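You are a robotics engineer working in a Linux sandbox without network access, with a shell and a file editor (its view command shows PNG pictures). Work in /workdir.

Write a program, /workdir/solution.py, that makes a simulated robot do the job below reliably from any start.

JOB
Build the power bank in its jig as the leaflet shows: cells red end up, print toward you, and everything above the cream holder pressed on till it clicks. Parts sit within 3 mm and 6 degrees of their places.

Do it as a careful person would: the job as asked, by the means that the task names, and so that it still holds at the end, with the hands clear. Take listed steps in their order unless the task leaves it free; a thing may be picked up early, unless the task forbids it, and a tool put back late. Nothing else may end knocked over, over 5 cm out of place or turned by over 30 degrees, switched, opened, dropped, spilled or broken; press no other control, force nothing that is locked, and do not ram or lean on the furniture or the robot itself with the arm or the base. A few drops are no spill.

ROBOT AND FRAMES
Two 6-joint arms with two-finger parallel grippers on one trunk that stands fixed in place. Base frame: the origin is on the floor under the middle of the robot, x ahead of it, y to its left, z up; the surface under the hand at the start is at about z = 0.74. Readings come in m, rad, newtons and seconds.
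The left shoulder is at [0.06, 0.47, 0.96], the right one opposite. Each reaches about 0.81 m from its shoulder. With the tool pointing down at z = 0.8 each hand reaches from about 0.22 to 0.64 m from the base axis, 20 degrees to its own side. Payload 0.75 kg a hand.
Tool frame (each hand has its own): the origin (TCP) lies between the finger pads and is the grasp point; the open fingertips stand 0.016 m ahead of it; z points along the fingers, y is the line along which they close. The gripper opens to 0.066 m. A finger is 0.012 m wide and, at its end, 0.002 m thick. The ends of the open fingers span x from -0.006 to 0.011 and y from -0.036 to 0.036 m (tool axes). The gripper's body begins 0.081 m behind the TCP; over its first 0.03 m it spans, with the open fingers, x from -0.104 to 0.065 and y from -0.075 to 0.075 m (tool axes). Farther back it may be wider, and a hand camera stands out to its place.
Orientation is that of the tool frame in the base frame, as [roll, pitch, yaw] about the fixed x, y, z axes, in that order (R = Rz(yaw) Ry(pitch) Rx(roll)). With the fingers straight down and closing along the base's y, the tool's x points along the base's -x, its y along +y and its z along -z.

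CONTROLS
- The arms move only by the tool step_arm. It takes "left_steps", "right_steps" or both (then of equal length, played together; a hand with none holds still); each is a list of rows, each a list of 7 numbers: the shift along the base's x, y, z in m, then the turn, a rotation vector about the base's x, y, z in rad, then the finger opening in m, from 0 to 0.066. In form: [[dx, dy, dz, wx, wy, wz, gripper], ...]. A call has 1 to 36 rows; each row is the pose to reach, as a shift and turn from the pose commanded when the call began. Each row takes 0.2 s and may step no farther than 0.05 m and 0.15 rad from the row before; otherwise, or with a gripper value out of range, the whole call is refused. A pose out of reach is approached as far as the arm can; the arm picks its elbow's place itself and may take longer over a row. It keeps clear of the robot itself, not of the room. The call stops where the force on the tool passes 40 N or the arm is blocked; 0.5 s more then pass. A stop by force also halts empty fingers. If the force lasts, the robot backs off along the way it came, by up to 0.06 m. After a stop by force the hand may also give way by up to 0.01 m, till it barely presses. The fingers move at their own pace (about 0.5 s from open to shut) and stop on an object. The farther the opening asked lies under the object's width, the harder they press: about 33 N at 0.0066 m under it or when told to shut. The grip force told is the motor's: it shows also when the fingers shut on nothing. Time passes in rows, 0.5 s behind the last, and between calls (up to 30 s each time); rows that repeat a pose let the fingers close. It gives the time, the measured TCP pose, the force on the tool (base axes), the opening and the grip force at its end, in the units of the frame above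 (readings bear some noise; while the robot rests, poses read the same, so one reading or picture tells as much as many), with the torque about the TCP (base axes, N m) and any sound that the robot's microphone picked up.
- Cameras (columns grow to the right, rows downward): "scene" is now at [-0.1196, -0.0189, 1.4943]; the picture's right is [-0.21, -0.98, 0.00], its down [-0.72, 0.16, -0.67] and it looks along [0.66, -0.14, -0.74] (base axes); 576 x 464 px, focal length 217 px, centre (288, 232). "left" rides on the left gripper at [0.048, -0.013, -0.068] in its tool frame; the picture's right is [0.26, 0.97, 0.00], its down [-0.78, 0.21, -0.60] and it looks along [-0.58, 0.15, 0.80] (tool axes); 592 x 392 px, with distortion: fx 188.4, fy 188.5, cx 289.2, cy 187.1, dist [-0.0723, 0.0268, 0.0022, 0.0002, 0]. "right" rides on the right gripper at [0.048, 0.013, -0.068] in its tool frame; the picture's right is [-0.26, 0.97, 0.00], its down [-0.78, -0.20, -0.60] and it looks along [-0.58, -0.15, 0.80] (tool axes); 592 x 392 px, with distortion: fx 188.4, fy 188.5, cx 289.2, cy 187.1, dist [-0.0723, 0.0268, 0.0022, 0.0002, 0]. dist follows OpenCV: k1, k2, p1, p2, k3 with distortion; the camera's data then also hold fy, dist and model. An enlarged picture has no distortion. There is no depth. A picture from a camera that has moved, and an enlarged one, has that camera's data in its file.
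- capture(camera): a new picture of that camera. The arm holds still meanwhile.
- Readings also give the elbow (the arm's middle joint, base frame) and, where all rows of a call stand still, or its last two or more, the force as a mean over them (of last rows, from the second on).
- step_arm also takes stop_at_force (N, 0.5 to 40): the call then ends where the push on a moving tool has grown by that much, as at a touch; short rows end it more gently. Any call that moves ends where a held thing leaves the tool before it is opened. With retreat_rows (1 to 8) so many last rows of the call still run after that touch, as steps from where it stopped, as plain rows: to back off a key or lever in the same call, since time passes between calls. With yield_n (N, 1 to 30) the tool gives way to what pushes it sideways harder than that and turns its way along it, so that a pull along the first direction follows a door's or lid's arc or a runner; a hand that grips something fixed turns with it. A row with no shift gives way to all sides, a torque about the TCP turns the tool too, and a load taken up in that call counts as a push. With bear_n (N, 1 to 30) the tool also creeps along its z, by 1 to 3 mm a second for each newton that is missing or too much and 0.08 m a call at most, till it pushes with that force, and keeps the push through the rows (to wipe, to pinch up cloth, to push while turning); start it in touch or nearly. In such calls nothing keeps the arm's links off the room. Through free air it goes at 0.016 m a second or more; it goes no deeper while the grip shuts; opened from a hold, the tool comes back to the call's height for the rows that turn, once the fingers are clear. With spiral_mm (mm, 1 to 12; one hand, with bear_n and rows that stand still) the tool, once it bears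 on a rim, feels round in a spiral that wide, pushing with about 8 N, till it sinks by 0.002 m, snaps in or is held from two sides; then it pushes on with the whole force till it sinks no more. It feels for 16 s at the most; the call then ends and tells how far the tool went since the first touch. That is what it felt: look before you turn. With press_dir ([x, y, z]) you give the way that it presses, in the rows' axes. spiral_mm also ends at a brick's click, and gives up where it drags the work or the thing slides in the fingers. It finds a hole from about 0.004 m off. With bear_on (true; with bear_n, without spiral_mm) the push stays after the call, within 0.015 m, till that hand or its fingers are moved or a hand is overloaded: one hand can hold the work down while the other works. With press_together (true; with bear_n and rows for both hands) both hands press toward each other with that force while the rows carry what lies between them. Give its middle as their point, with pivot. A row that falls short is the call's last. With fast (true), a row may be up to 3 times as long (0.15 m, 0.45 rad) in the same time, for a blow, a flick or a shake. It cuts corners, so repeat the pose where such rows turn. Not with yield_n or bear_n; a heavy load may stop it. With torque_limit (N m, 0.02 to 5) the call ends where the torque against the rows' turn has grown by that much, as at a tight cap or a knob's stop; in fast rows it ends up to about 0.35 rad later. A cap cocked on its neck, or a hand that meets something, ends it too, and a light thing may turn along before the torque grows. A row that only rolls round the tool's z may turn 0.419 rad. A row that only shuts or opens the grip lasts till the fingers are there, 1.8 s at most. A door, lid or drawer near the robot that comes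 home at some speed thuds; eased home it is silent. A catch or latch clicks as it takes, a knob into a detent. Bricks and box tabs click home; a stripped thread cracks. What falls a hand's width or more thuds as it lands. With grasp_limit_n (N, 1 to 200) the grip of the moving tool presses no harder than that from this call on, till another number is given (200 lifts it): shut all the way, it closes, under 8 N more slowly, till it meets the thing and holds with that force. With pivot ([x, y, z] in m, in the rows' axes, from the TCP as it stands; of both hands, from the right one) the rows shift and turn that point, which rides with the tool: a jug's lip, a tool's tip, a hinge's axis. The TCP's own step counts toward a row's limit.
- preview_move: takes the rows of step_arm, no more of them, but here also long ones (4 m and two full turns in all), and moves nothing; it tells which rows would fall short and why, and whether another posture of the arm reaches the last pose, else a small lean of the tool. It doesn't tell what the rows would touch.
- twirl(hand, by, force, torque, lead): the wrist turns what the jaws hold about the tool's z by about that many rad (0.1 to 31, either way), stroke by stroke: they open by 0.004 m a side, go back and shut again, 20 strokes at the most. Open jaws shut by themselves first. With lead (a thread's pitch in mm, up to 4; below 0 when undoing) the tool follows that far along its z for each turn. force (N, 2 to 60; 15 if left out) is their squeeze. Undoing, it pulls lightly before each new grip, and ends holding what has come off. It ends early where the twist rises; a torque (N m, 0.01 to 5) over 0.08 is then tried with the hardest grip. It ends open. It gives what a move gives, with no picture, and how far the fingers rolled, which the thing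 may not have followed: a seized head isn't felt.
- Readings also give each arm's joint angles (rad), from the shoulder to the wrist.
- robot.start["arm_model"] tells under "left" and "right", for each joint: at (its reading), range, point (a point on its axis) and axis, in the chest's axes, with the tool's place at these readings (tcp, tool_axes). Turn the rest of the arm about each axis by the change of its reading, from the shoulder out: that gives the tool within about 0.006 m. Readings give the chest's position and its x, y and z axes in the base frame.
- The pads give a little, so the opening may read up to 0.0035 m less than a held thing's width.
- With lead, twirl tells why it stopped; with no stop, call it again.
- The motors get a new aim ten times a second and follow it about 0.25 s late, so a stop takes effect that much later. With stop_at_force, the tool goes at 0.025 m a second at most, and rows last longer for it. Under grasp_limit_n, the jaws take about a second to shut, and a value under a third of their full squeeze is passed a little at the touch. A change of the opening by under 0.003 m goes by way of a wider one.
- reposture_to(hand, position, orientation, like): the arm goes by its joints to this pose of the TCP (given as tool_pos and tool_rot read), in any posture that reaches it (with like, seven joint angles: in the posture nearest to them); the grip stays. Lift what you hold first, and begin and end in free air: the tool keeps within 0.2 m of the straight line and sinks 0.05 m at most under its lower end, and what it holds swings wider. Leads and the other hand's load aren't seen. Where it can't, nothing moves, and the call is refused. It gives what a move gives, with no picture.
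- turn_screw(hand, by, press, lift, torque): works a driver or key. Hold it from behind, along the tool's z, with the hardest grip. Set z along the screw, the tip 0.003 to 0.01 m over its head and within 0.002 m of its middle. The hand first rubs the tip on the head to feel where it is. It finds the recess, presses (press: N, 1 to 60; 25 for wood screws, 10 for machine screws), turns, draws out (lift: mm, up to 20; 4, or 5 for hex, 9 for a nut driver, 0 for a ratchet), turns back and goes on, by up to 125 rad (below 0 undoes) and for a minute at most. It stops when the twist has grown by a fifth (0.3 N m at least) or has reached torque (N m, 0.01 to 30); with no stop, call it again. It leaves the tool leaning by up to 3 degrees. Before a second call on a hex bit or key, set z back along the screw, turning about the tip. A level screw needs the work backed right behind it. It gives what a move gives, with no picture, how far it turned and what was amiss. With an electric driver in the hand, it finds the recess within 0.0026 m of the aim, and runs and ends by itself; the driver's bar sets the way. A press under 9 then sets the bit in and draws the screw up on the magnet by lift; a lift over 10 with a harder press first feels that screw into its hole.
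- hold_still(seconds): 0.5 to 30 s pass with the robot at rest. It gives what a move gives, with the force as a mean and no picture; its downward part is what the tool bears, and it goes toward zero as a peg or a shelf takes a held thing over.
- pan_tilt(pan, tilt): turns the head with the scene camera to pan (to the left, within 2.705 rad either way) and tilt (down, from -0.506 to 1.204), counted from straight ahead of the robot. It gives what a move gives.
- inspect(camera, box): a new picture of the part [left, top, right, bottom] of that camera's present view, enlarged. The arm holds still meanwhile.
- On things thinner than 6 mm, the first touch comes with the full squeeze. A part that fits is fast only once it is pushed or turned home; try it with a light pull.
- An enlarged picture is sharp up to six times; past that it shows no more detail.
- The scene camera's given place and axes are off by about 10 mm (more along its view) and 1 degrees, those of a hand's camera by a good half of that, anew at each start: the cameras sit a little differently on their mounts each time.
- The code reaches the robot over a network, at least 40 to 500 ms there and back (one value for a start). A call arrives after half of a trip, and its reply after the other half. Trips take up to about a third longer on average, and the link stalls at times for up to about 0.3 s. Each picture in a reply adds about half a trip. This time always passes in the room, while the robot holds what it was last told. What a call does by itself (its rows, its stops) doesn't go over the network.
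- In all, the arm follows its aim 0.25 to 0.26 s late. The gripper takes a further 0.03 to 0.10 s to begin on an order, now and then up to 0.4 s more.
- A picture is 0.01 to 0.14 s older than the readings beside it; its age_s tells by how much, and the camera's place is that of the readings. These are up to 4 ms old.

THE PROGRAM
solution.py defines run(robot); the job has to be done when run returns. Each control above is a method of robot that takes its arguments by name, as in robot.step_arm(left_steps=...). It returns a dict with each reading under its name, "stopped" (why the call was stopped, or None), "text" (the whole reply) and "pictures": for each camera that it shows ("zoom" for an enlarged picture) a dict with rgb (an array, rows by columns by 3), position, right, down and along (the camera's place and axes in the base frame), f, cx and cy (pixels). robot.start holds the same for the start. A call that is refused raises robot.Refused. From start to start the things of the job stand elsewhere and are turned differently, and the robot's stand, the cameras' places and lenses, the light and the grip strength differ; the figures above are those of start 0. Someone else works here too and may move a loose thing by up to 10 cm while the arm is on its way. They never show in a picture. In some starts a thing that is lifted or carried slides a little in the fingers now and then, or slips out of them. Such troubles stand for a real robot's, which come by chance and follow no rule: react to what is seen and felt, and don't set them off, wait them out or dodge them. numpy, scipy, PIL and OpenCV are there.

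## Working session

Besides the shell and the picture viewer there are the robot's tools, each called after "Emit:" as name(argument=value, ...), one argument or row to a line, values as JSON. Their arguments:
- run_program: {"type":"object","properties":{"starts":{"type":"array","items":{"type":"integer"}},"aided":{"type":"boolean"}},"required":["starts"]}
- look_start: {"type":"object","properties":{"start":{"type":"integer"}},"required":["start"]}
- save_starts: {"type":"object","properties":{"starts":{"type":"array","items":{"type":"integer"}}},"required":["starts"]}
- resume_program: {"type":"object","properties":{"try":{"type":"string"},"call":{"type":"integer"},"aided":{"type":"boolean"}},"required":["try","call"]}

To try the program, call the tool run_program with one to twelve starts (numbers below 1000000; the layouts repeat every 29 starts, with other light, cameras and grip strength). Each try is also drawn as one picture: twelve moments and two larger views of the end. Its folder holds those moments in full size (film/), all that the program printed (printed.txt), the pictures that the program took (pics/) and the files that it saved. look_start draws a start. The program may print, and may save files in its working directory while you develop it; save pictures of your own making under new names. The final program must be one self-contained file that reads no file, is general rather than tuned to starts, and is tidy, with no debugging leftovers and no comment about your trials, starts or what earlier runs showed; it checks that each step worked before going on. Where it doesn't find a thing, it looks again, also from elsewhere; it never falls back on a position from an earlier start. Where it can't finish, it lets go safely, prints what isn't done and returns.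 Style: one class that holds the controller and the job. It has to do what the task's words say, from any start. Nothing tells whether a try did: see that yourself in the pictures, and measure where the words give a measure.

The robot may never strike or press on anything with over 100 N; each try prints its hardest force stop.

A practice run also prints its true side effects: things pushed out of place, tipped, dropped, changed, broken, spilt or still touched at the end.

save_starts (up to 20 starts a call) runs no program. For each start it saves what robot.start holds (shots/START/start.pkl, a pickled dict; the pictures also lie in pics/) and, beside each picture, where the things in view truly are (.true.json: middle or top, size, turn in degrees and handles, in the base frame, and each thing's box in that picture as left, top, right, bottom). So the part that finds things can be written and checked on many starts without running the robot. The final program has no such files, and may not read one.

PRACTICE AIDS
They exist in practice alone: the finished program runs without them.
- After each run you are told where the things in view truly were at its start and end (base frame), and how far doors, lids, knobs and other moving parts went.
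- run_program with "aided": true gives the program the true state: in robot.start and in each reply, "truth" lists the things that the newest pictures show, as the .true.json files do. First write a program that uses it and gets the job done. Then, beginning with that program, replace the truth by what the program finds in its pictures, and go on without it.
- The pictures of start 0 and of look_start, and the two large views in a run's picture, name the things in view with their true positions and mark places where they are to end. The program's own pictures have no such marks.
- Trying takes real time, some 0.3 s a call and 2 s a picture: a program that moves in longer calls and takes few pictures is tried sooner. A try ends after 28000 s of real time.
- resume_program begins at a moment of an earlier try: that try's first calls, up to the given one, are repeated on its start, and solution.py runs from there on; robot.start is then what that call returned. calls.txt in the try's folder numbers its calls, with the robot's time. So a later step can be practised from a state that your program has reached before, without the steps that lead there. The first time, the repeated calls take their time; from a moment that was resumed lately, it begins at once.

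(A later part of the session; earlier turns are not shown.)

```bash
cd /workdir/src; cat a_pose.py b_shapes.py c_vision.py
```

```text
"""Builds the power bank in its jig."""
from types import SimpleNamespace as Record

import cv2
import numpy as np
from scipy.optimize import least_squares
from scipy.spatial import ConvexHull
from scipy.spatial.transform import Rotation

MM = 1e-3
DEG = np.pi / 180
EYE = np.eye(4)
X, Y, Z = np.eye(3)


# ---------------------------------------------------------------- poses
# Poses are 4 x 4 matrices; most helpers also take stacks of them.

def unit(v):
    v = np.asarray(v, float)
    return v / np.maximum(np.linalg.norm(v, axis=-1, keepdims=True), 1e-12)


def turn(rotvec):
    rotvec = np.asarray(rotvec, float)
    return Rotation.from_rotvec(rotvec.reshape(-1, 3)).as_matrix().reshape(rotvec.shape + (3,))


def pose(rot=np.eye(3), at=(0, 0, 0)):
    rot, at = np.asarray(rot), np.asarray(at, float)
    m = np.zeros(np.broadcast_shapes(rot.shape[:-2], at.shape[:-1]) + (4, 4))
    m[..., :3, :3], m[..., :3, 3], m[..., 3, 3] = rot, at, 1
    return m


def inverse(m):
    back = np.swapaxes(m[..., :3, :3], -1, -2)
    return pose(back, -(back @ m[..., :3, 3:])[..., 0])


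def carry(m, points):
    """Points given in the frame of pose m, in the frame that m is given in."""
    at = m[..., None, :3, 3] if np.ndim(points) > 1 else m[..., :3, 3]
    return np.asarray(points) @ np.swapaxes(m[..., :3, :3], -1, -2) + at


def shifted(m, by):
    return pose(m[..., :3, :3], m[..., :3, 3] + by)


def nudged(m, step):
    """Pose m after a shift step[:3] and a turn step[3:] about its own origin."""
    return pose(turn(step[..., 3:]) @ m[..., :3, :3], m[..., :3, 3] + step[..., :3])


def offset(a, b):
    """The step with which nudged() takes pose a to pose b."""
    rot = b[..., :3, :3] @ np.swapaxes(a[..., :3, :3], -1, -2)
    rotvec = Rotation.from_matrix(rot.reshape(-1, 3, 3)).as_rotvec().reshape(rot.shape[:-1])
    return np.concatenate([b[..., :3, 3] - a[..., :3, 3], rotvec], axis=-1)


def box_corners(middle, half):
    return np.asarray(middle) + np.asarray(half) * (2 * np.mgrid[:2, :2, :2].reshape(3, -1).T - 1)


def spread(shift, angle):
    """The covariance of a pose from the standard deviations of its place and its turn."""
    return np.diag(np.square(np.r_[np.broadcast_to(shift, 3), np.broadcast_to(angle, 3)]))


def about(cover, m, centre):
    """A covariance of shifts and turns about a centre, as one about the origin of pose m."""
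    lever = np.eye(6)
    lever[:3, 3:] = np.cross(np.eye(3), m[:3, 3] - centre).T
    return lever @ cover @ lever.T


def turned(cover, rot):
    """A covariance given in the axes rot, in the axes that rot is given in."""
    both = np.kron(np.eye(2), rot)
    return both @ cover @ both.T
# ---------------------------------------------------------------- shapes
# A shape is put together from pieces, given in millimetres. Its edge samples hold a point, a
# tangent, the normals of the two faces that meet there and the radius by which the edge is rounded.
# Its solids are convex hulls, each of one colour but for some patches.

FACES = 12
# A paint's tint (log red / green, log blue / green) at its palest and its fullest, the tint's scatter,
# the least and the greatest log brightness, and how often it turns up unexpectedly.
PAINT = dict(mat=(-0.17, 0.09, -0.38, 0.24, 0.03, 4.15, 4.9, 0.03), table=(0.07, -0.19, 0.10, -0.27, 0.025, 4.45, 5.15, 0.03),
             grey=(0, -0.01, -0.05, 0.02, 0.025, 3.7, 4.7, 0.03), black=(0.02, -0.06, -0.04, 0.02, 0.025, 2.9, 4.5, 1),
             slate=(-0.10, 0.05, -0.26, 0.17, 0.03, 3.0, 4.4, 1), silver=(0.02, -0.06, -0.05, 0.03, 0.04, 4.0, 5.6, 0.3),
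             white=(0.02, -0.06, -0.05, 0.03, 0.025, 4.7, 5.7, 1), cream=(0.02, -0.11, 0.04, -0.17, 0.02, 4.85, 5.5, 1),
             teal=(-0.22, -0.08, -0.78, -0.09, 0.045, 3.7, 5.0, 1), red=(0.3, -0.07, 1.1, -0.16, 0.055, 3.7, 5.0, 1),
             green=(-0.11, -0.1, -0.85, -0.47, 0.045, 3.5, 5.1, 1), orange=(0.35, -0.35, 0.75, -1.1, 0.07, 3.6, 5.1, 1),
             gold=(0.1, -0.4, 0.2, -0.9, 0.06, 4.0, 5.2, 0.3), azure=(-0.45, 0.3, -0.8, 0.5, 0.05, 4.4, 5.2, 0.3))
COLOURS = tuple(PAINT)
PAINTS, RARITY = np.float32(list(PAINT.values()))[:, :-1], np.float32(list(PAINT.values()))[:, -1]
WONT = np.float32([2, 1.2] + [5] * (len(COLOURS) - 2))
MAT_COLOUR = np.float32([66, 90, 105])
MAY_LOOK = dict(silver=("white", "black", "grey", "cream"), white=("cream", "silver"), black=("grey",), grey=("black", "silver"), slate=("black",))
KINSHIP = np.float32([[a == b or b in MAY_LOOK.get(a, ()) for a in COLOURS] for b in COLOURS])


def count(length, step):
    return max(2, int(round(length / step)))


def samples(points, tangent, n1, n2, radius=0.0, side=0.0):
    rows = np.zeros((len(points), 14))
    rows[:, 0:3], rows[:, 3:6], rows[:, 6:9], rows[:, 9:12] = np.asarray(points) * MM, tangent, n1, n2
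    rows[:, 12], rows[:, 13] = radius * MM, side
    return rows


def line(a, b, n1, n2, radius=0.0, side=0.0):
    a, b = np.array(a, float), np.array(b, float)
    length = np.linalg.norm(b - a)
    n = count(length, max(1.5, 0.35 * length ** 0.6))
    along = (np.arange(n)[:, None] + 0.5) / n
    return samples(a + along * (b - a), unit(b - a), n1, n2, radius, side)


def ring(x, y, z, radius, axial, radial, rounding=0.0):
    n = count(2 * np.pi * radius, 1.2 + 0.15 * radius)
    angle = 2 * np.pi * (np.arange(n) + 0.5) / n
    out = np.c_[np.cos(angle), np.sin(angle), np.zeros(n)]
    return samples([x, y, z] + radius * out, np.cross(Z, out), axial * Z, radial * out if radial else axial * Z, rounding)


def solid(corners, colour, rounding=0.0):
    corners = np.array(corners, float) * MM
    planes = np.unique(ConvexHull(corners).equations.round(7), axis=0)
    planes = np.vstack([planes] + [planes[:1]] * (FACES - len(planes)))
    return Record(corners=corners, planes=planes, colour=colour, inset=(0.1 + 0.35 * rounding) * MM)


def around(middle, width):
    return middle - width / 2, middle + width / 2


def both_sides(near, far):
    return (near, far), (-far, -near)


def spans_of(*spans):
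    """Spans as pairs of ends; a single number is a width about 0."""
    return np.array([around(0, s) if np.isscalar(s) else s for s in spans], float)


def patch(x, y, z, colour, round_one=False):
    """A stretch of the surface that has another colour, or none because it is a hole."""
    return [Record(spans=spans_of(x, y, z) * MM, colour=colour, order=2 if round_one else np.inf)]


def box(x, y, z, colour, rounding=0.0):
    spans, edges = spans_of(x, y, z), []
    for axis in range(3):
        i, j = (axis + 1) % 3, (axis + 2) % 3
        for si in (-1, 1):
            for sj in (-1, 1):
                ends = np.zeros((2, 3))
                ends[:, axis] = spans[axis] + [rounding, -rounding]
                ends[:, i] = spans[i, max(si, 0)] - si * rounding
                ends[:, j] = spans[j, max(sj, 0)] - sj * rounding
                edges.append(line(*ends, si * np.eye(3)[i], sj * np.eye(3)[j], rounding))
    corners = [(a, b, c) for a in spans[0] for b in spans[1] for c in spans[2]]
    return edges + [solid(corners, colour, rounding)]


def rod(x, y, z, diameter, colour, rounding=0.0, ends=(-1, 1)):
    """An upright cylinder; ends tells which of its rims make an edge."""
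    r = diameter / 2
    low, high = z[0] + rounding, z[1] - rounding
    parts = [line((x, y, low), (x, y, high), 0, 0, r, side) for side in (-1, 1)]
    parts += [ring(x, y, high if end > 0 else low, r - rounding, end, 1, rounding) for end in ends]
    angle = np.arange(10) * np.pi / 5
    return parts + [solid([(x + r * np.cos(a), y + r * np.sin(a), h) for a in angle for h in z], colour, rounding)]


def bore(x, y, z, diameter, facing=1):
    return [ring(x, y, z, diameter / 2, facing, -1)] + patch(around(x, diameter), around(y, diameter), around(z, 0.6), None, True)


def disc(z, diameter, colour):
    """A round patch of colour on a top face."""
    return [ring(0, 0, z, diameter / 2, 1, 0)] + patch(diameter, diameter, around(z, 0.6), colour, True)


def window(x, y, z, width, depth, facing=1, colour=None):
    """A square opening, or a patch of colour, in a level face."""
    w, d = width / 2, depth / 2
    return ([line((x - w, y + s * d, z), (x + w, y + s * d, z), facing * Z, -s * Y) for s in (-1, 1)]
            + [line((x + s * w, y - d, z), (x + s * w, y + d, z), facing * Z, -s * X) for s in (-1, 1)]
            + patch(around(x, width), around(y, depth), around(z, 0.8), colour))


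def shape(*pieces):
    items = [item for piece in pieces for item in piece]
    solids, patches = ([item for item in items if hasattr(item, key)] for key in ("planes", "spans"))
    edges = [item for item in items if isinstance(item, np.ndarray)]
    planes = np.array([s.planes for s in solids])
    inner = planes.copy()
    inner[..., 3] += np.array([[s.inset] for s in solids])
    corners = np.array([np.resize(s.corners, (2 * FACES, 3)) for s in solids])
    low, high = corners.min((0, 1)), corners.max((0, 1))
    return Record(edges=np.vstack([np.zeros((0, 14))] + edges), solids=solids, patches=patches, planes=planes, inner=inner,
                  corners=corners, middle=(low + high) / 2, size=high - low)


def surface(body, n):
    """About n points spread over a shape's surface, with their normals and colours and the area that each stands for."""
    hulls = [ConvexHull(s.corners) for s in body.solids]
    triangles = np.vstack([hull.points[hull.simplices] for hull in hulls])
    normals = np.vstack([hull.equations[:, :3] for hull in hulls])
    colours = np.array([s.colour for s, hull in zip(body.solids, hulls) for _ in hull.simplices], object)
    areas = np.cumsum(np.linalg.norm(np.cross(*np.moveaxis(triangles[:, 1:] - triangles[:, :1], 1, 0)), axis=1) / 2)
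    which = np.searchsorted(areas, (np.arange(n) + 0.5) / n * areas[-1])
    shares = np.outer(np.arange(n), [0.7548776662, 0.5698402910]) % 1
    shares = np.where(shares.sum(1, keepdims=True) > 1, 1 - shares, shares)
    points = (np.c_[1 - shares.sum(1), shares][:, None] @ triangles[which])[:, 0]
    normals, colours = normals[which], colours[which]
    for each in body.patches:
        where = np.abs(points - each.spans.mean(1)) / np.ptp(each.spans, axis=1) * 2
        colours[(np.linalg.norm(where[:, :2], each.order, axis=1) < 1) & (where[:, 2] < 1)] = each.colour
    keep = (distances(points + 0.2 * MM * normals, placed((body, EYE))) > 0) & colours.astype(bool)
    return Record(points=points[keep], normals=normals[keep], colours=np.array([COLOURS.index(c) for c in colours[keep]]), area=areas[-1] / n)


def joined(*bodies):
    """One shape out of some (shape, pose) pairs."""
    edges, solids = [], []
    for body, m in bodies:
        rows = body.edges.copy()
        rows[:, :12] = (rows[:, :12].reshape(-1, 3) @ m[:3, :3].T).reshape(-1, 12)
        rows[:, :3] += m[:3, 3]
        edges.append(rows)
        solids += [Record(corners=carry(m, s.corners), planes=planes, colour=s.colour, inset=s.inset)
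                   for s, planes in zip(body.solids, placed((body, m)).planes)]
    return shape(edges, solids)


def placed(*bodies):
    """The solids of some (shape, pose) pairs, with the boxes that bound them."""
    planes, corners = [np.zeros((0, FACES, 4))], [np.zeros((0, 2 * FACES, 3))]
    for body, m in bodies:
        normals = body.planes[..., :3] @ m[:3, :3].T
        planes.append(np.dstack([normals, body.planes[..., 3] - normals @ m[:3, 3]]))
        corners.append(carry(m, body.corners))
    corners = np.vstack(corners)
    return Record(planes=np.vstack(planes), low=corners.min(1), high=corners.max(1))


def distances(points, solids, cap=25 * MM):
    """How far each point is at least from the solids (negative inside), up to cap."""
    flat = points.reshape(-1, 3).astype(np.float32)
    out = np.full(len(flat), cap, np.float32)
    order = np.flatnonzero(flat[:, 2] < solids.high[:, 2].max(initial=-1) + cap)
    order = order[np.argsort(flat[order, 0])]
    x, y, z = columns = np.ascontiguousarray(flat[order].T)
    for planes, low, high in zip(solids.planes.astype(np.float32), solids.low - cap, solids.high + cap):
        span = slice(*np.searchsorted(x, np.float32([low[0], high[0]])))
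        near = span.start + np.flatnonzero((y[span] > low[1]) & (y[span] < high[1]) & (z[span] > low[2]) & (z[span] < high[2]))
        if len(near):
            depth = (planes[:, :3] @ columns[:, near] + planes[:, 3:]).max(0)
            out[order[near]] = np.minimum(out[order[near]], depth)
    return out.reshape(points.shape[:-1])


def hidden(points, eye, planes):
    """Which points have one of these convex solids between them and the eye."""
    if not len(planes) or not len(points):
        return np.zeros(len(points), bool)
    flat = planes.reshape(-1, 4).astype(np.float32)
    near = (flat[:, :3] @ points.T.astype(np.float32) + flat[:, 3:]).reshape(len(planes), FACES, -1)
    far = (flat[:, :3] @ eye.astype(np.float32) + flat[:, 3]).reshape(len(planes), FACES, 1)
    with np.errstate(divide="ignore", invalid="ignore"):
        cut = near / (near - far)
    enter = np.where(near > 0, np.where(far > 0, 2, cut), 0).max(1)
    leave = np.where((near <= 0) & (far > 0), cut, 1).min(1)
    return (enter < leave).any(0)
# ---------------------------------------------------------------- pictures

def picture(data):
    """A reply's picture without distortion, with its camera's pose as told and its edge strengths."""
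    rgb = np.ascontiguousarray(data["rgb"], np.uint8)
    f, cx, cy = data["f"], data["cx"], data["cy"]
    if "dist" in data:
        lens = np.array([[f, 0, cx], [0, data.get("fy", f), cy], [0, 0, 1]])
        rgb = cv2.undistort(rgb, lens, np.array(data["dist"]), None, np.array([[f, 0, cx], [0, f, cy], [0, 0, 1]]))
    axes = Rotation.from_matrix(np.column_stack([data["right"], data["down"], data["along"]])).as_matrix()
    smooth = cv2.GaussianBlur(rgb.astype(np.float32), (0, 0), 0.8)
    gx, gy = cv2.Scharr(smooth, -1, 1, 0) / 32, cv2.Scharr(smooth, -1, 0, 1) / 32
    level = cv2.GaussianBlur(smooth.mean(2), (0, 0), 5)
    tensor = np.dstack([(gx * gx).mean(2), (gx * gy).mean(2), (gy * gy).mean(2), level])
    grain = float(np.sqrt(np.median(tensor[::3, ::3, 0] + tensor[::3, ::3, 2])))
    return Record(rgb=rgb, smooth=smooth, tensor=tensor, grain=grain, f=f, centre=np.array([cx, cy]),
                  size=np.array(rgb.shape[1::-1]), pose=pose(axes, data["position"]), cover=np.zeros((6, 6)),
                  blockers=np.zeros((0, FACES, 4)), maps={}, gain=np.ones(3, np.float32), expected=np.zeros(rgb.shape[:2], np.uint16))


def project(pic, points):
    local = (np.asarray(points) - pic.pose[:3, 3]) @ pic.pose[:3, :3]
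    depth = np.maximum(local[..., 2], 1e-3)
    return pic.centre + pic.f * local[..., :2] / depth[..., None], depth


def in_view(pic, pixels, border=2):
    return ((pixels > border) & (pixels < pic.size - 1 - border)).all(-1)


def ray_to_level(pic, pixels, z):
    ways = np.insert((np.asarray(pixels) - pic.centre) / pic.f, 2, 1, axis=-1) @ pic.pose[:3, :3].T
    return pic.pose[:3, 3] + ways * ((z - pic.pose[2, 3]) / np.minimum(ways[..., 2], -1e-3))[..., None]


def lookup(image, pixels):
    pixels = pixels.astype(np.float32)
    grid = pixels.reshape(len(pixels), -1, 2)
    values = cv2.remap(image, grid[..., 0], grid[..., 1], cv2.INTER_LINEAR, borderMode=cv2.BORDER_REPLICATE)
    return values.reshape(pixels.shape[:-1] + image.shape[2:])


def edge_points(body, eye):
    """Where a shape's edge samples appear from an eye in its own frame, and which of them face it."""
    e = body.edges
    core, tangent, n1, n2, radius, side = e[:, :3], e[:, 3:6], e[:, 6:9], e[:, 9:12], e[:, 12:13], e[:, 13]
    sight = unit(eye - core)
    a, b = (n1 * sight).sum(1), (n2 * sight).sum(1)
    across = np.cross(tangent, sight)
    sine = np.linalg.norm(across, axis=1)
    across = unit(across)
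    across *= np.where(side != 0, side, np.sign((across * (n1 + n2)).sum(1)))[:, None]
    rim = (side != 0) | (a * b < 0)
    out = np.where(rim[:, None], across, unit(n1 + n2))
    shown = ((side != 0) | (np.maximum(a, b) > 0.08)) & (sine > 0.2)
    return core + radius * out, out, shown, rim


def outline(body, m, pic):
    """The edge samples of a shape at pose m that the picture shows."""
    eye = carry(inverse(m), pic.pose[:3, 3])
    local, out, shown, rim = edge_points(body, eye)
    points = carry(m, local)
    pixels, depth = project(pic, points)
    index = np.flatnonzero(shown & in_view(pic, pixels) & (depth > 0.015))
    index = index[~hidden(local[index] + 0.1 * MM * out[index], eye, body.inner)]
    index = index[~hidden(points[index], pic.pose[:3, 3], pic.blockers)]
    along = unit(project(pic, carry(m, local[index] + MM * body.edges[index, 3:6]))[0] - pixels[index])
    return Record(index=index, local=local[index], points=points[index], pixels=pixels[index], depth=depth[index],
                  normals=np.c_[-along[:, 1], along[:, 0]], rim=rim[index])


def edge_strength(pic, tensor, nx, ny):
    """The gradient along a direction, and how surely (0 to 1) that is an edge."""
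    xx, xy, yy, level = np.moveaxis(tensor, -1, 0)
    along = np.maximum(nx * nx * xx + 2 * nx * ny * xy + ny * ny * yy, 0)
    clean = np.sqrt(np.maximum(along - 2.5 * np.maximum(xx + yy - along, 0), 0))
    excess = np.maximum(clean - 1.2 * pic.grain, 0)
    return np.sqrt(along), excess / (excess + 0.8 + 0.02 * level)


def edge_candidates(pic, seen, reach):
    """For each sample, the offsets along its normal at which the picture has an edge, and their weights."""
    steps = np.arange(-reach - 1, reach + 2)
    normal = seen.normals[:, None]
    spots = seen.pixels[:, None] + steps[:, None] * normal
    aside = 1.3 * normal[..., ::-1] * [1, -1]
    tensor = sum(lookup(pic.tensor, spots + s * aside) for s in (-1, 0, 1)) / 3
    slope, sure = edge_strength(pic, tensor, normal[..., 0], normal[..., 1])
    before, middle, after = slope[:, :-2], slope[:, 1:-1], slope[:, 2:]
    peak = (middle >= before) & (middle > after) & in_view(pic, spots[:, 1:-1])
    fine = np.clip(0.5 * (after - before) / np.maximum(2 * middle - before - after, 1e-6), -0.5, 0.5)
    return steps[1:-1] + fine, np.where(peak, sure[:, 1:-1], 0)


def nearest_edges(offsets, weights, expected, width):
    score = weights ** 2 / (1 + ((offsets - expected[:, None]) / width) ** 2)
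    rows, best = np.arange(len(score)), score.argmax(1)
    return offsets[rows, best], weights[rows, best]


def illusion(body, m, pic):
    """The covariance by which a shape may seem to be off: the camera's pose and the shape's size are not exact."""
    sight = np.r_[(carry(m, body.middle) - pic.pose[:3, 3]) * 0.12 * MM / np.median(body.size), 0, 0, 0]
    return about(pic.cover, m, np.zeros(3)) + np.outer(sight, sight)


def fit(body, start, pic, cover, slack=3 * MM, anchor=None):
    """Refines a shape's pose until its edges lie on those of the picture.

    cover is the covariance of the anchor pose (the start, if none is given); slack is how far off
    the start may be. The result holds the pose as it seems, and what follows for the true pose."""
    anchor = start if anchor is None else anchor
    m, prior = start, np.linalg.inv(cover + illusion(body, anchor, pic))
    for reach in (slack, slack / 2, min(slack / 4, 0.6 * MM)):
        seen = outline(body, m, pic)
        if len(seen.index) < 6:
            return Record(pose=anchor, seems=anchor, match=0.0, cover=cover, seen=0)
        pixels = max(reach * pic.f / np.median(seen.depth), 1.6)
        candidates = edge_candidates(pic, seen, int(min(1.5 * pixels + 2, 45)))
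        for narrow in (1.0, 0.7, 0.5, 0.4):
            points = carry(m, seen.local)
            now, depth = project(pic, points)
            moved = ((now - seen.pixels) * seen.normals).sum(1)
            width = max(narrow * pixels, 0.8)
            found, sure = nearest_edges(*candidates, moved, width)
            miss = found - moved
            slant = ((now - pic.centre) / pic.f * seen.normals).sum(1)
            pull = np.c_[seen.normals, -slant] @ pic.pose[:3, :3].T * (pic.f / depth)[:, None]
            rows = np.c_[pull, np.cross(points - m[:3, 3], pull)]
            noise = 0.5 ** 2 + (0.12 * MM * pic.f / depth) ** 2
            weight = sure * np.where(seen.rim, 1, 0.5) / (1 + (miss / width) ** 2) ** 2 / noise / max(1, len(miss) / 60)
            information = prior + rows.T @ (rows * weight[:, None])
            m = nudged(m, np.linalg.solve(information, prior @ offset(m, anchor) + rows.T @ (weight * miss)))
    share = cover @ prior
    return Record(pose=nudged(anchor, share @ offset(anchor, m)), seems=m, seen=len(miss),
                  match=float(np.mean(np.minimum(2 * sure, 1) * np.exp(-0.125 * miss ** 2 / noise))),
                  cover=cover - share @ cover + share @ np.linalg.inv(information) @ share.T)


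def edge_maps(pic, shrink):
    """Edge sureness in eight directions, at 1 / shrink of the picture's size."""
    if not pic.maps:
        angles = np.arange(8, dtype=np.float32) * np.float32(np.pi / 8)
        pic.maps[1] = [edge_strength(pic, pic.tensor, np.cos(a), np.sin(a))[1] for a in angles]
    if shrink not in pic.maps:
        kernel = np.ones((shrink | 1, shrink | 1), np.uint8)
        maps = np.array([cv2.blur(cv2.dilate(m, kernel), kernel.shape)[::shrink, ::shrink] for m in pic.maps[1]])
        pic.maps[shrink] = np.pad(maps, ((0, 0), (1, 1), (1, 1)), constant_values=0.2)
    return pic.maps[shrink]


def search(body, start, pic, cover, tries=1500):
    """Poses, best first, whose edges match the picture; cover is the covariance of the start's error."""
    seen = outline(body, start, pic)
    if len(seen.index) < 6:
        return [start]
    every = slice(None, None, max(1, len(seen.index) // 110))
    points, normals = seen.points[every], seen.normals[every]
    way = np.round(np.arctan2(normals[:, 1], normals[:, 0]) * 8 / np.pi).astype(int) % 8
    values, vectors = np.linalg.eigh(cover)
    root = vectors * np.sqrt(np.maximum(values, 0))
    random = np.random.default_rng(0)
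    arms = ((points - start[:3, 3]) @ pic.pose[:3, :3]).astype(np.float32)
    origin = (start[:3, 3] - pic.pose[:3, 3]) @ pic.pose[:3, :3]

    def pixels_after(draws):
        steps = (draws @ root.T).reshape(-1, 2, 3) @ pic.pose[:3, :3]
        local = turn(steps[:, 1]).astype(np.float32) @ arms.T + (origin + steps[:, 0]).astype(np.float32)[..., None]
        return local[:, :2] / np.maximum(local[:, 2:], 1e-3) * np.float32(pic.f) + pic.centre.astype(np.float32)[:, None]

    blur = np.sqrt(np.median(np.square(pixels_after(np.eye(6)) - seen.pixels[every].T).sum((0, 1))))
    best, scale = np.zeros((1, 6)), 1.2
    for _ in range(4):
        shrink = int(min((2, 3, 5, 8), key=lambda s: abs(s - blur * scale / 4)))
        draws = np.vstack([best, best[random.integers(len(best), size=tries)] + scale * random.normal(size=(tries, 6))])
        maps = edge_maps(pic, shrink)
        col, row = np.moveaxis((pixels_after(draws) / shrink + 1.5).astype(np.int32), 1, 0)
        score = maps[way, np.clip(row, 0, maps.shape[1] - 1), np.clip(col, 0, maps.shape[2] - 1)].mean(1)
        best = draws[np.argsort(0.003 * np.square(draws).sum(1) - score)[:25]]
        if blur * scale < 4:
            break
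        scale, tries = 0.4 * scale, max(tries // 2, 400)
    spots, kept = pixels_after(best), []
    for i in range(len(best)):
        if all(np.abs(spots[i] - spots[k]).mean() > 2.5 for k in kept):
            kept.append(i)
    return [nudged(start, root @ best[i]) for i in kept[:3]]


def locate(body, start, pic, cover, tries=1500):
    """Searches about the start for the shape in the picture and fits it there."""
    slack = 5 * min(np.linalg.norm(carry(start, body.middle) - pic.pose[:3, 3]), 0.3) / pic.f
    guesses = search(body, start, pic, cover + illusion(body, start, pic), tries)
    return max((fit(body, m, pic, cover, slack, start) for m in guesses), key=lambda found: found.match)
```

```bash
cd /workdir/src; cat c_zcolour.py d_arm.py
```

```text
# ---------------------------------------------------------------- colours

def likeness(rgb):
    """How likely each paint is to look like these white-balanced colours."""
    logs = np.log(rgb + 8)[..., None, :]
    tint, light = logs[..., ::2] - logs[..., 1:2], logs.mean(-1)
    pale, full, width, dark, bright = PAINTS[:, :2], PAINTS[:, 2:4], *PAINTS[:, 4:].T
    length = np.linalg.norm(full - pale, axis=1)
    along = np.clip(((tint - pale) * (full - pale)).sum(-1) / length ** 2, 0, 1)
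    off = np.square(tint - pale - along[..., None] * (full - pale)).sum(-1) / width ** 2 + np.square((light - np.clip(light, dark, bright)) / 0.1)
    return (1 + off / 8) ** -5 / (2.5 * width * (length + 2.5 * width) * (bright - dark + 0.25))


def expect(pic, body, m, anything=False):
    """Marks the colours that a known shape gives to the picture."""
    extra = {each.colour for each in body.patches} - {None}
    for piece, corners in zip(body.solids, carry(m, body.corners)):
        depth = (corners - pic.pose[:3, 3]) @ pic.pose[:3, 2] - 0.01
        front, behind = corners[depth > 0], corners[depth <= 0]
        if len(front):
            share = depth[depth > 0, None] / (depth[depth > 0, None] - depth[depth <= 0])
            cuts = front[:, None] + share[..., None] * (behind - front[:, None])
            pixels = project(pic, np.vstack([front, cuts.reshape(-1, 3)]))[0]
            names = COLOURS if anything else {piece.colour} | extra
            names = set(names).union(*[MAY_LOOK.get(name, ()) for name in names])
            hull = cv2.convexHull(pixels.astype(np.int32))
            mask = cv2.polylines(cv2.fillConvexPoly(np.zeros_like(pic.expected), hull, 1), [hull], True, 1, 5)
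            pic.expected |= mask * np.uint16(sum(1 << COLOURS.index(name) for name in names))


def evidence(pic, pixels, like=None):
    """For each paint, from 1 where a pixel shows it unexpectedly to below 0 where it shows the bare mat or table."""
    like = likeness(lookup(pic.smooth, pixels) * pic.gain) if like is None else like
    col, row = np.moveaxis(np.clip(pixels.round().astype(int), 0, pic.size - 1), -1, 0)
    known = (pic.expected[row, col][..., None] >> np.arange(len(COLOURS), dtype=np.uint16)) & 1
    share = like * np.where(known, WONT, RARITY)
    share /= share.sum(-1, keepdims=True) + 0.15
    return (np.minimum((share * (1 - known)) @ KINSHIP, 1) - 0.6 * share[..., :2].sum(-1, keepdims=True)) * in_view(pic, pixels, 0)[..., None]


def showing(part, m, pic, blocked=True):
    """The pixels and colours of the part's surface in a picture, and the share of its usual size that each stands for."""
    skin, eye = part.skin, carry(inverse(m), pic.pose[:3, 3])
    facing = (unit(eye - skin.points) * skin.normals).sum(1)
    index = np.flatnonzero(facing > 0.1)
    index = index[~hidden(skin.points[index] + 0.2 * MM * skin.normals[index], eye, part.shape.inner)]
    if blocked:
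        index = index[~hidden(carry(m, skin.points[index]), pic.pose[:3, 3], pic.blockers)]
    return project(pic, carry(m, skin.points[index]))[0], skin.colours[index], facing[index] * 4 / len(skin.points)


def agreement(part, m, pic):
    """How well the picture's colours bear out the part at this pose (about 1 at best), and how much of it is in view."""
    pixels, colours, shares = showing(part, m, pic)
    if not len(shares):
        return 0.0, 0.0
    return float(evidence(pic, pixels)[np.arange(len(shares)), colours] @ shares), float(in_view(pic, pixels) @ shares)


def ground(points):
    """The height of the mat or the table under each point."""
    mat = MAT.corners[0, :, :2]
    return TABLE * ((points[..., :2] < mat.min(0)) | (points[..., :2] > mat.max(0))).any(-1)


def laid(part, attitudes, pic, pixels):
    """The part lying in these attitudes with its middle at these pixels."""
    points = carry(attitudes, part.points) - carry(attitudes, part.middle)[:, None]
    middles = ray_to_level(pic, pixels, TABLE / 2 - points[..., 2].min(1))
    for _ in range(2):
        middles = ray_to_level(pic, pixels, (ground(middles[:, None] + points) - points[..., 2]).max(1))
    return shifted(attitudes, middles - carry(attitudes, part.middle))


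def apart(part, a, b):
    """The least angle between two poses of a part, given that it looks alike after its turns."""
    return np.arccos(np.clip((((a @ part.turns)[..., :3, :3] * b[..., None, :3, :3]).sum((-1, -2)).max(-1) - 1) / 2, -1, 1))


def guesses(part, pic, pixel, most=6):
    """Poses of the part, all unlike, that fit the colours about a pixel best."""
    poses = laid(part, part.attitudes, pic, pixel)
    step = part.size.max() / 24 * pic.f / project(pic, poses[0, :3, 3])[1]
    fine = np.moveaxis(np.mgrid[-62:62, -62:62][::-1], 0, -1) / 2 + 0.25
    maps = evidence(pic, pixel + step * fine).reshape(62, 2, 62, 2, -1).mean((1, 3))
    shifts = np.mgrid[-10:11, -10:11].reshape(2, -1).T
    scores, best = np.zeros(len(poses)), np.zeros((len(poses), 2))
    for i, m in enumerate(poses):
        pixels, colours, shares = showing(part, m, pic, False)
        col, row = np.clip(((pixels - pixel) / step + 31).astype(int), 10, 51).T
        table = shares @ maps.take(((row * 62 + col) * len(COLOURS) + colours)[:, None] + shifts @ [1, 62] * len(COLOURS))
        scores[i], best[i] = table.max(), shifts[table.argmax()]
    poses, kept = laid(part, part.attitudes, pic, pixel + step * best), []
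    for i in np.argsort(-scores):
        if len(kept) < most and scores[i] > max(0.5 * scores.max(), 0.1) and (apart(part, poses[i], poses[kept]) > 20 * DEG).all():
            kept.append(i)
    return poses[kept]


def judge(part, m, pics, cover):
    """Fits a rough pose to some pictures in turn, and scores it by their edges and colours."""
    scores, weights = [0], [0.02]
    cover = about(cover, m, carry(m, part.middle))
    for pic in pics:
        found = locate(part.shape, m, pic, cover, 500)
        colour, seen = agreement(part, found.seems, pic)
        if seen > 0.15 and found.seen:
            weights.append(min(seen, 0.6) * (1 if pic.name == "scene" else 2))
            scores.append(found.match + colour / max(seen, 0.6) ** 0.5)
            if found.match > 0.4:
                m, cover = found.pose, found.cover + spread(0.3 * MM, 0.01)
    score = np.average(scores, weights=weights) - 0.2 * (part.name == "board" and m[2, 2] < 0)
    return Record(part=part, pose=m, cover=cover, score=score, seen=sum(weights), mishaps=0, seated=False, faced=False)


def identify(part, pics, pixel):
    """The part's best pose at a pixel of the first picture."""
    cover = spread([0.04 * part.size.max() + MM] * 2 + [3 * MM], [0.08, 0.08, 0.1])
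    options = [judge(part, m, pics, cover) for m in guesses(part, pics[0], pixel)]
    best = max(options, key=lambda option: option.score, default=Record(score=0.0))
    if best.score and len(part.turns) == 1:
        options.append(judge(part, best.pose @ HALF_TURN, pics, spread(MM, 0.03)))
    return max(options, key=lambda option: option.score, default=best)


def face_colours(pic, m, points, normal):
    """The colours at points of a face of something at pose m, if the picture shows them well."""
    points, eye = carry(m, points), pic.pose[:3, 3]
    pixels = project(pic, points)[0]
    seen = in_view(pic, pixels) & (unit(eye - points) @ m[:3, :3] @ normal > 0.3) & ~hidden(points, eye, pic.blockers)
    return lookup(pic.smooth, pixels[seen]) + 8 if seen.mean() > 0.6 else None


def faces_right(part, m, pic):
    """Whether the shell's print or the display's stripe is where pose m has it; None if the picture doesn't tell."""
    if part is DISPLAY:
        both = [face_colours(pic, each, STRIPE, Z) for each in (m, m @ HALF_TURN)]
        blues = [np.median(np.log(colours[:, 2] / colours[:, 0])) for colours in both if colours is not None]
        print("   blues", np.round(blues, 2))
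        return blues[0] > blues[1] if len(blues) == 2 and np.ptp(blues) > 0.25 else None
    for each in (m, m @ HALF_TURN):
        colours = face_colours(pic, each, PRINT, -Y)
        if colours is not None:
            light = np.log(colours.mean(1))
            contrast = np.percentile(np.abs(light[3:] - light[:-3]), 85)
            print("   contrast %.3f" % contrast)
            return (contrast > 0.04) == (each is m)
    return None
# ---------------------------------------------------------------- arms and hands
# Joint angles are kept as the right arm counts them; the left arm's readings are mirrored.

AXES = (Z, Y, Y, Z, Y, Z)
LINKS = np.array([(0, 0, 0), (0.05955, 0, 0.3), (0, 0, 0.3), (0, 0, 0), (0, 0, 0), (0, 0, 0.1997)])
LOWEST = np.array([-3.054, -1.815, 0.197, -3.054, -1.833, -3.054])
HIGHEST = np.array([3.054, 1.222, 3.107, 3.054, 2.199, 3.054])
READ = [0, 1, 3, 4, 5, 6]
STIFFNESS = np.array([43, 265, 227, 10, 37, 10.4])
# How far a joint's aim must lead it, in rad: for the weight that it bears (per N m), and for friction.
SAG = np.array([0, 3.15, 2.3, 17, 12, 30]) * 1e-3
DRAG = np.array([3.5, 4, 8, 3.5, 2, 4]) * 1e-3
LOADED_DRAG = np.array([0, 1.25, 0, 0, 0, 0]) * 1e-3
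WIDEST = 0.066
MOUNT = pose(Rotation.from_matrix([[-0.2557, -0.776, -0.5766], [0.9668, -0.2052, -0.1526], [0, -0.5964, 0.8027]]).as_matrix(), (0.0475, 0.0127, -0.068))
PAD = np.array([2.2, 0, 16]) * MM
TIP_EDGES = np.array([(-2.8, 0, 16), (7.1, 0, 16), (2.2, -2, 16), (2.2, 2, 16)]) * MM
# Sections of a finger (y counts outward from the gap) and of the hand behind it: z, x and y spans.
FINGER = (((16, (-2.8, 7.1), (0, 2)), (-40, (-22.6, 17.8), (5.7, 26.6))),
          ((-40, (-24, 24), (5.7, 29)), (-81, (-32, 33), (5.7, 40))))
PALM = (((-81, (-22, 33), (-75, 75)), (-110, (-22, 33), (-75, 75))),
        ((-85, (-104, -22), (-25, 25)), (-135, (-104, -22), (-25, 25))),
        ((-62, (40, 65), (-26, 26)), (-90, (33, 65), (-26, 26))),
        ((-110, (-38, 38), (-40, 40)), (-230, (-35, 35), (-35, 35))))


def chain(joints):
    """The tool's pose, and each joint's axis and a point on it, in the shoulder's frame."""
    rot, at = np.broadcast_to(np.eye(3), joints.shape[:-1] + (3, 3)), np.zeros(joints.shape[:-1] + (3,))
    axes, points = [], []
    for angle, axis, link in zip(np.moveaxis(joints, -1, 0), AXES, LINKS):
        axes.append(rot @ axis)
        points.append(at)
        rot = rot @ turn(np.multiply.outer(angle, axis))
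        at = at + rot @ link
    return pose(rot, at), np.stack(axes, -2), np.stack(points, -2)


def jacobian(joints, point=(0, 0, 0)):
    """How a point of the tool shifts and turns with each joint."""
    tool, axes, points = chain(joints)
    return np.vstack([np.cross(axes, carry(tool, point) - points).T, axes.T])


def weight_torques(joints):
    tool, axes, points = chain(joints)
    loads = ((2, 0.8, 0.7 * points[2]), (3, 0.75, 0.45 * points[2] + 0.55 * points[3]), (6, 0.7, carry(tool, [-0.012, 0, -0.11])))
    return sum(9.81 * mass * (np.cross(centre - points, -Z) * axes).sum(1) * (np.arange(6) < bearers) for bearers, mass, centre in loads)


def joint_solutions(tool):
    """Both wrist postures that give a tool pose in the shoulder's frame; NaN where it is too far."""
    wrist = tool[..., :3, 3] - LINKS[5, 2] * tool[..., :3, 2]
    upper, fore, kink = np.linalg.norm(LINKS[1]), LINKS[2, 2], np.arctan2(LINKS[1, 0], LINKS[1, 2])
    cosine = (np.square(wrist).sum(-1) - upper ** 2 - fore ** 2) / (2 * upper * fore)
    bend = np.arccos(np.clip(cosine, -1, 1))
    swing = np.arctan2(wrist[..., 1], wrist[..., 0])
    lean = np.arctan2(np.hypot(wrist[..., 0], wrist[..., 1]), wrist[..., 2]) - np.arctan2(fore * np.sin(bend), upper + fore * np.cos(bend))
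    rest = turn(np.multiply.outer(-lean - bend, Y)) @ turn(np.multiply.outer(-swing, Z)) @ tool[..., :3, :3]
    both = [np.stack([swing, lean - kink, bend + kink, np.arctan2(s * rest[..., 1, 2], s * rest[..., 0, 2]),
                      s * np.arccos(np.clip(rest[..., 2, 2], -1, 1)), np.arctan2(s * rest[..., 2, 1], -s * rest[..., 2, 0])], -1) for s in (1, -1)]
    return np.where((cosine < 1)[..., None, None], np.stack(both, -2), np.nan)


def leeway(joints):
    """How far a posture is from the joints' limits and from a straight elbow or wrist; 0.3 is well enough."""
    limits = np.minimum(joints - LOWEST, HIGHEST - joints).min(-1)
    return np.nan_to_num(np.minimum(np.minimum(4 * limits, joints[..., 2] - LOWEST[2]), 2 * np.abs(joints[..., 4]) - 0.1), nan=-1)


def joints_for(tool, counted, shift, angle):
    """The joint angles that agree best with a read tool pose and with the coarser joint readings."""
    weight = np.linalg.inv(spread(shift, angle))
    rows = jacobian(counted)
    return counted + np.linalg.solve(rows.T @ weight @ rows + np.eye(6) / 0.0007 ** 2, rows.T @ weight @ offset(chain(counted)[0], tool))


def section_solid(sections, side=1, gap=0.0):
    return solid([(x, side * (y + gap), z) for z, xs, ys in sections for x in xs for y in ys], None, 0.5)


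def fingers_shape(width):
    """The fingers at an opening, with the edges that the hand's own camera sees."""
    gap, pieces = width / MM / 2, []
    for side in (-1, 1):
        pieces += [section_solid(sections, side, gap) for sections in FINGER]
        back, front, outer = (np.array(ends) * [1, side, 1] + side * gap * Y for ends in (
            [(-2.8, -0.1, 16), (-19.1, 4.45, -30)], [(7.15, 0, 16), (15.75, 4.95, -30)], [(7, 1.95, 16), (16.15, 22.2, -30)]))
        inside, top = unit([0, -side, -0.1]), unit([1, 0, 0.3])
        pieces += [line(*back, inside, unit([-1, 0, 0.25])), line(*front, inside, top),
                   line(*outer, top, unit([0, side, 0.35])), line(back[0], front[0], inside, Z)]
    return shape(pieces)


def skin(sections, first, last):
    """Points on a solid's front and sides, from first to last mm apart, each with the margin it needs."""
    near, far = (np.array([z, *xs, *ys], float) for z, xs, ys in sections)
    rows, along = [], 0.0
    while along < 1.001:
        z, x0, x1, y0, y1 = near + along * (far - near)
        step = first + along * (last - first)
        xs, ys = np.linspace(x0, x1, count(x1 - x0 + step, step)), np.linspace(y0, y1, count(y1 - y0 + step, step))
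        rows += [(x, y, z, 0.3 * (step - 2.5)) for x in xs for y in ys if along == 0 or x in (x0, x1) or y in (y0, y1)]
        along += step / (near[0] - far[0])
    return np.array(rows) * MM


PALM_SHAPE = shape([section_solid(sections) for sections in PALM])
WRIST_SHAPE = shape(box(130, 130, (-280, -140), None)[-1:])
FOREARM_SHAPE = shape(box(80, 80, (-40, 330), None)[-1:])
FINGER_SKIN = np.vstack([skin(FINGER[0], 2.5, 10), skin(FINGER[1], 16, 20)])
PALM_SKIN = np.vstack([skin(sections, step, step) for sections, step in zip(PALM, (20, 20, 14, 30))])
SKIN = np.vstack([FINGER_SKIN, FINGER_SKIN * [1, -1, 1, 1], PALM_SKIN])
SWAY = np.repeat([0.5, -0.5, 0], [len(FINGER_SKIN), len(FINGER_SKIN), len(PALM_SKIN)])


def hand_gaps(tools, widths, solids):
    """How far hands at these poses and openings stay from the solids."""
    local = SKIN[:, :3] + np.multiply.outer(np.multiply.outer(widths, SWAY), Y)
    return (distances(carry(tools, local), solids) - SKIN[:, 3]).min(-1)
```

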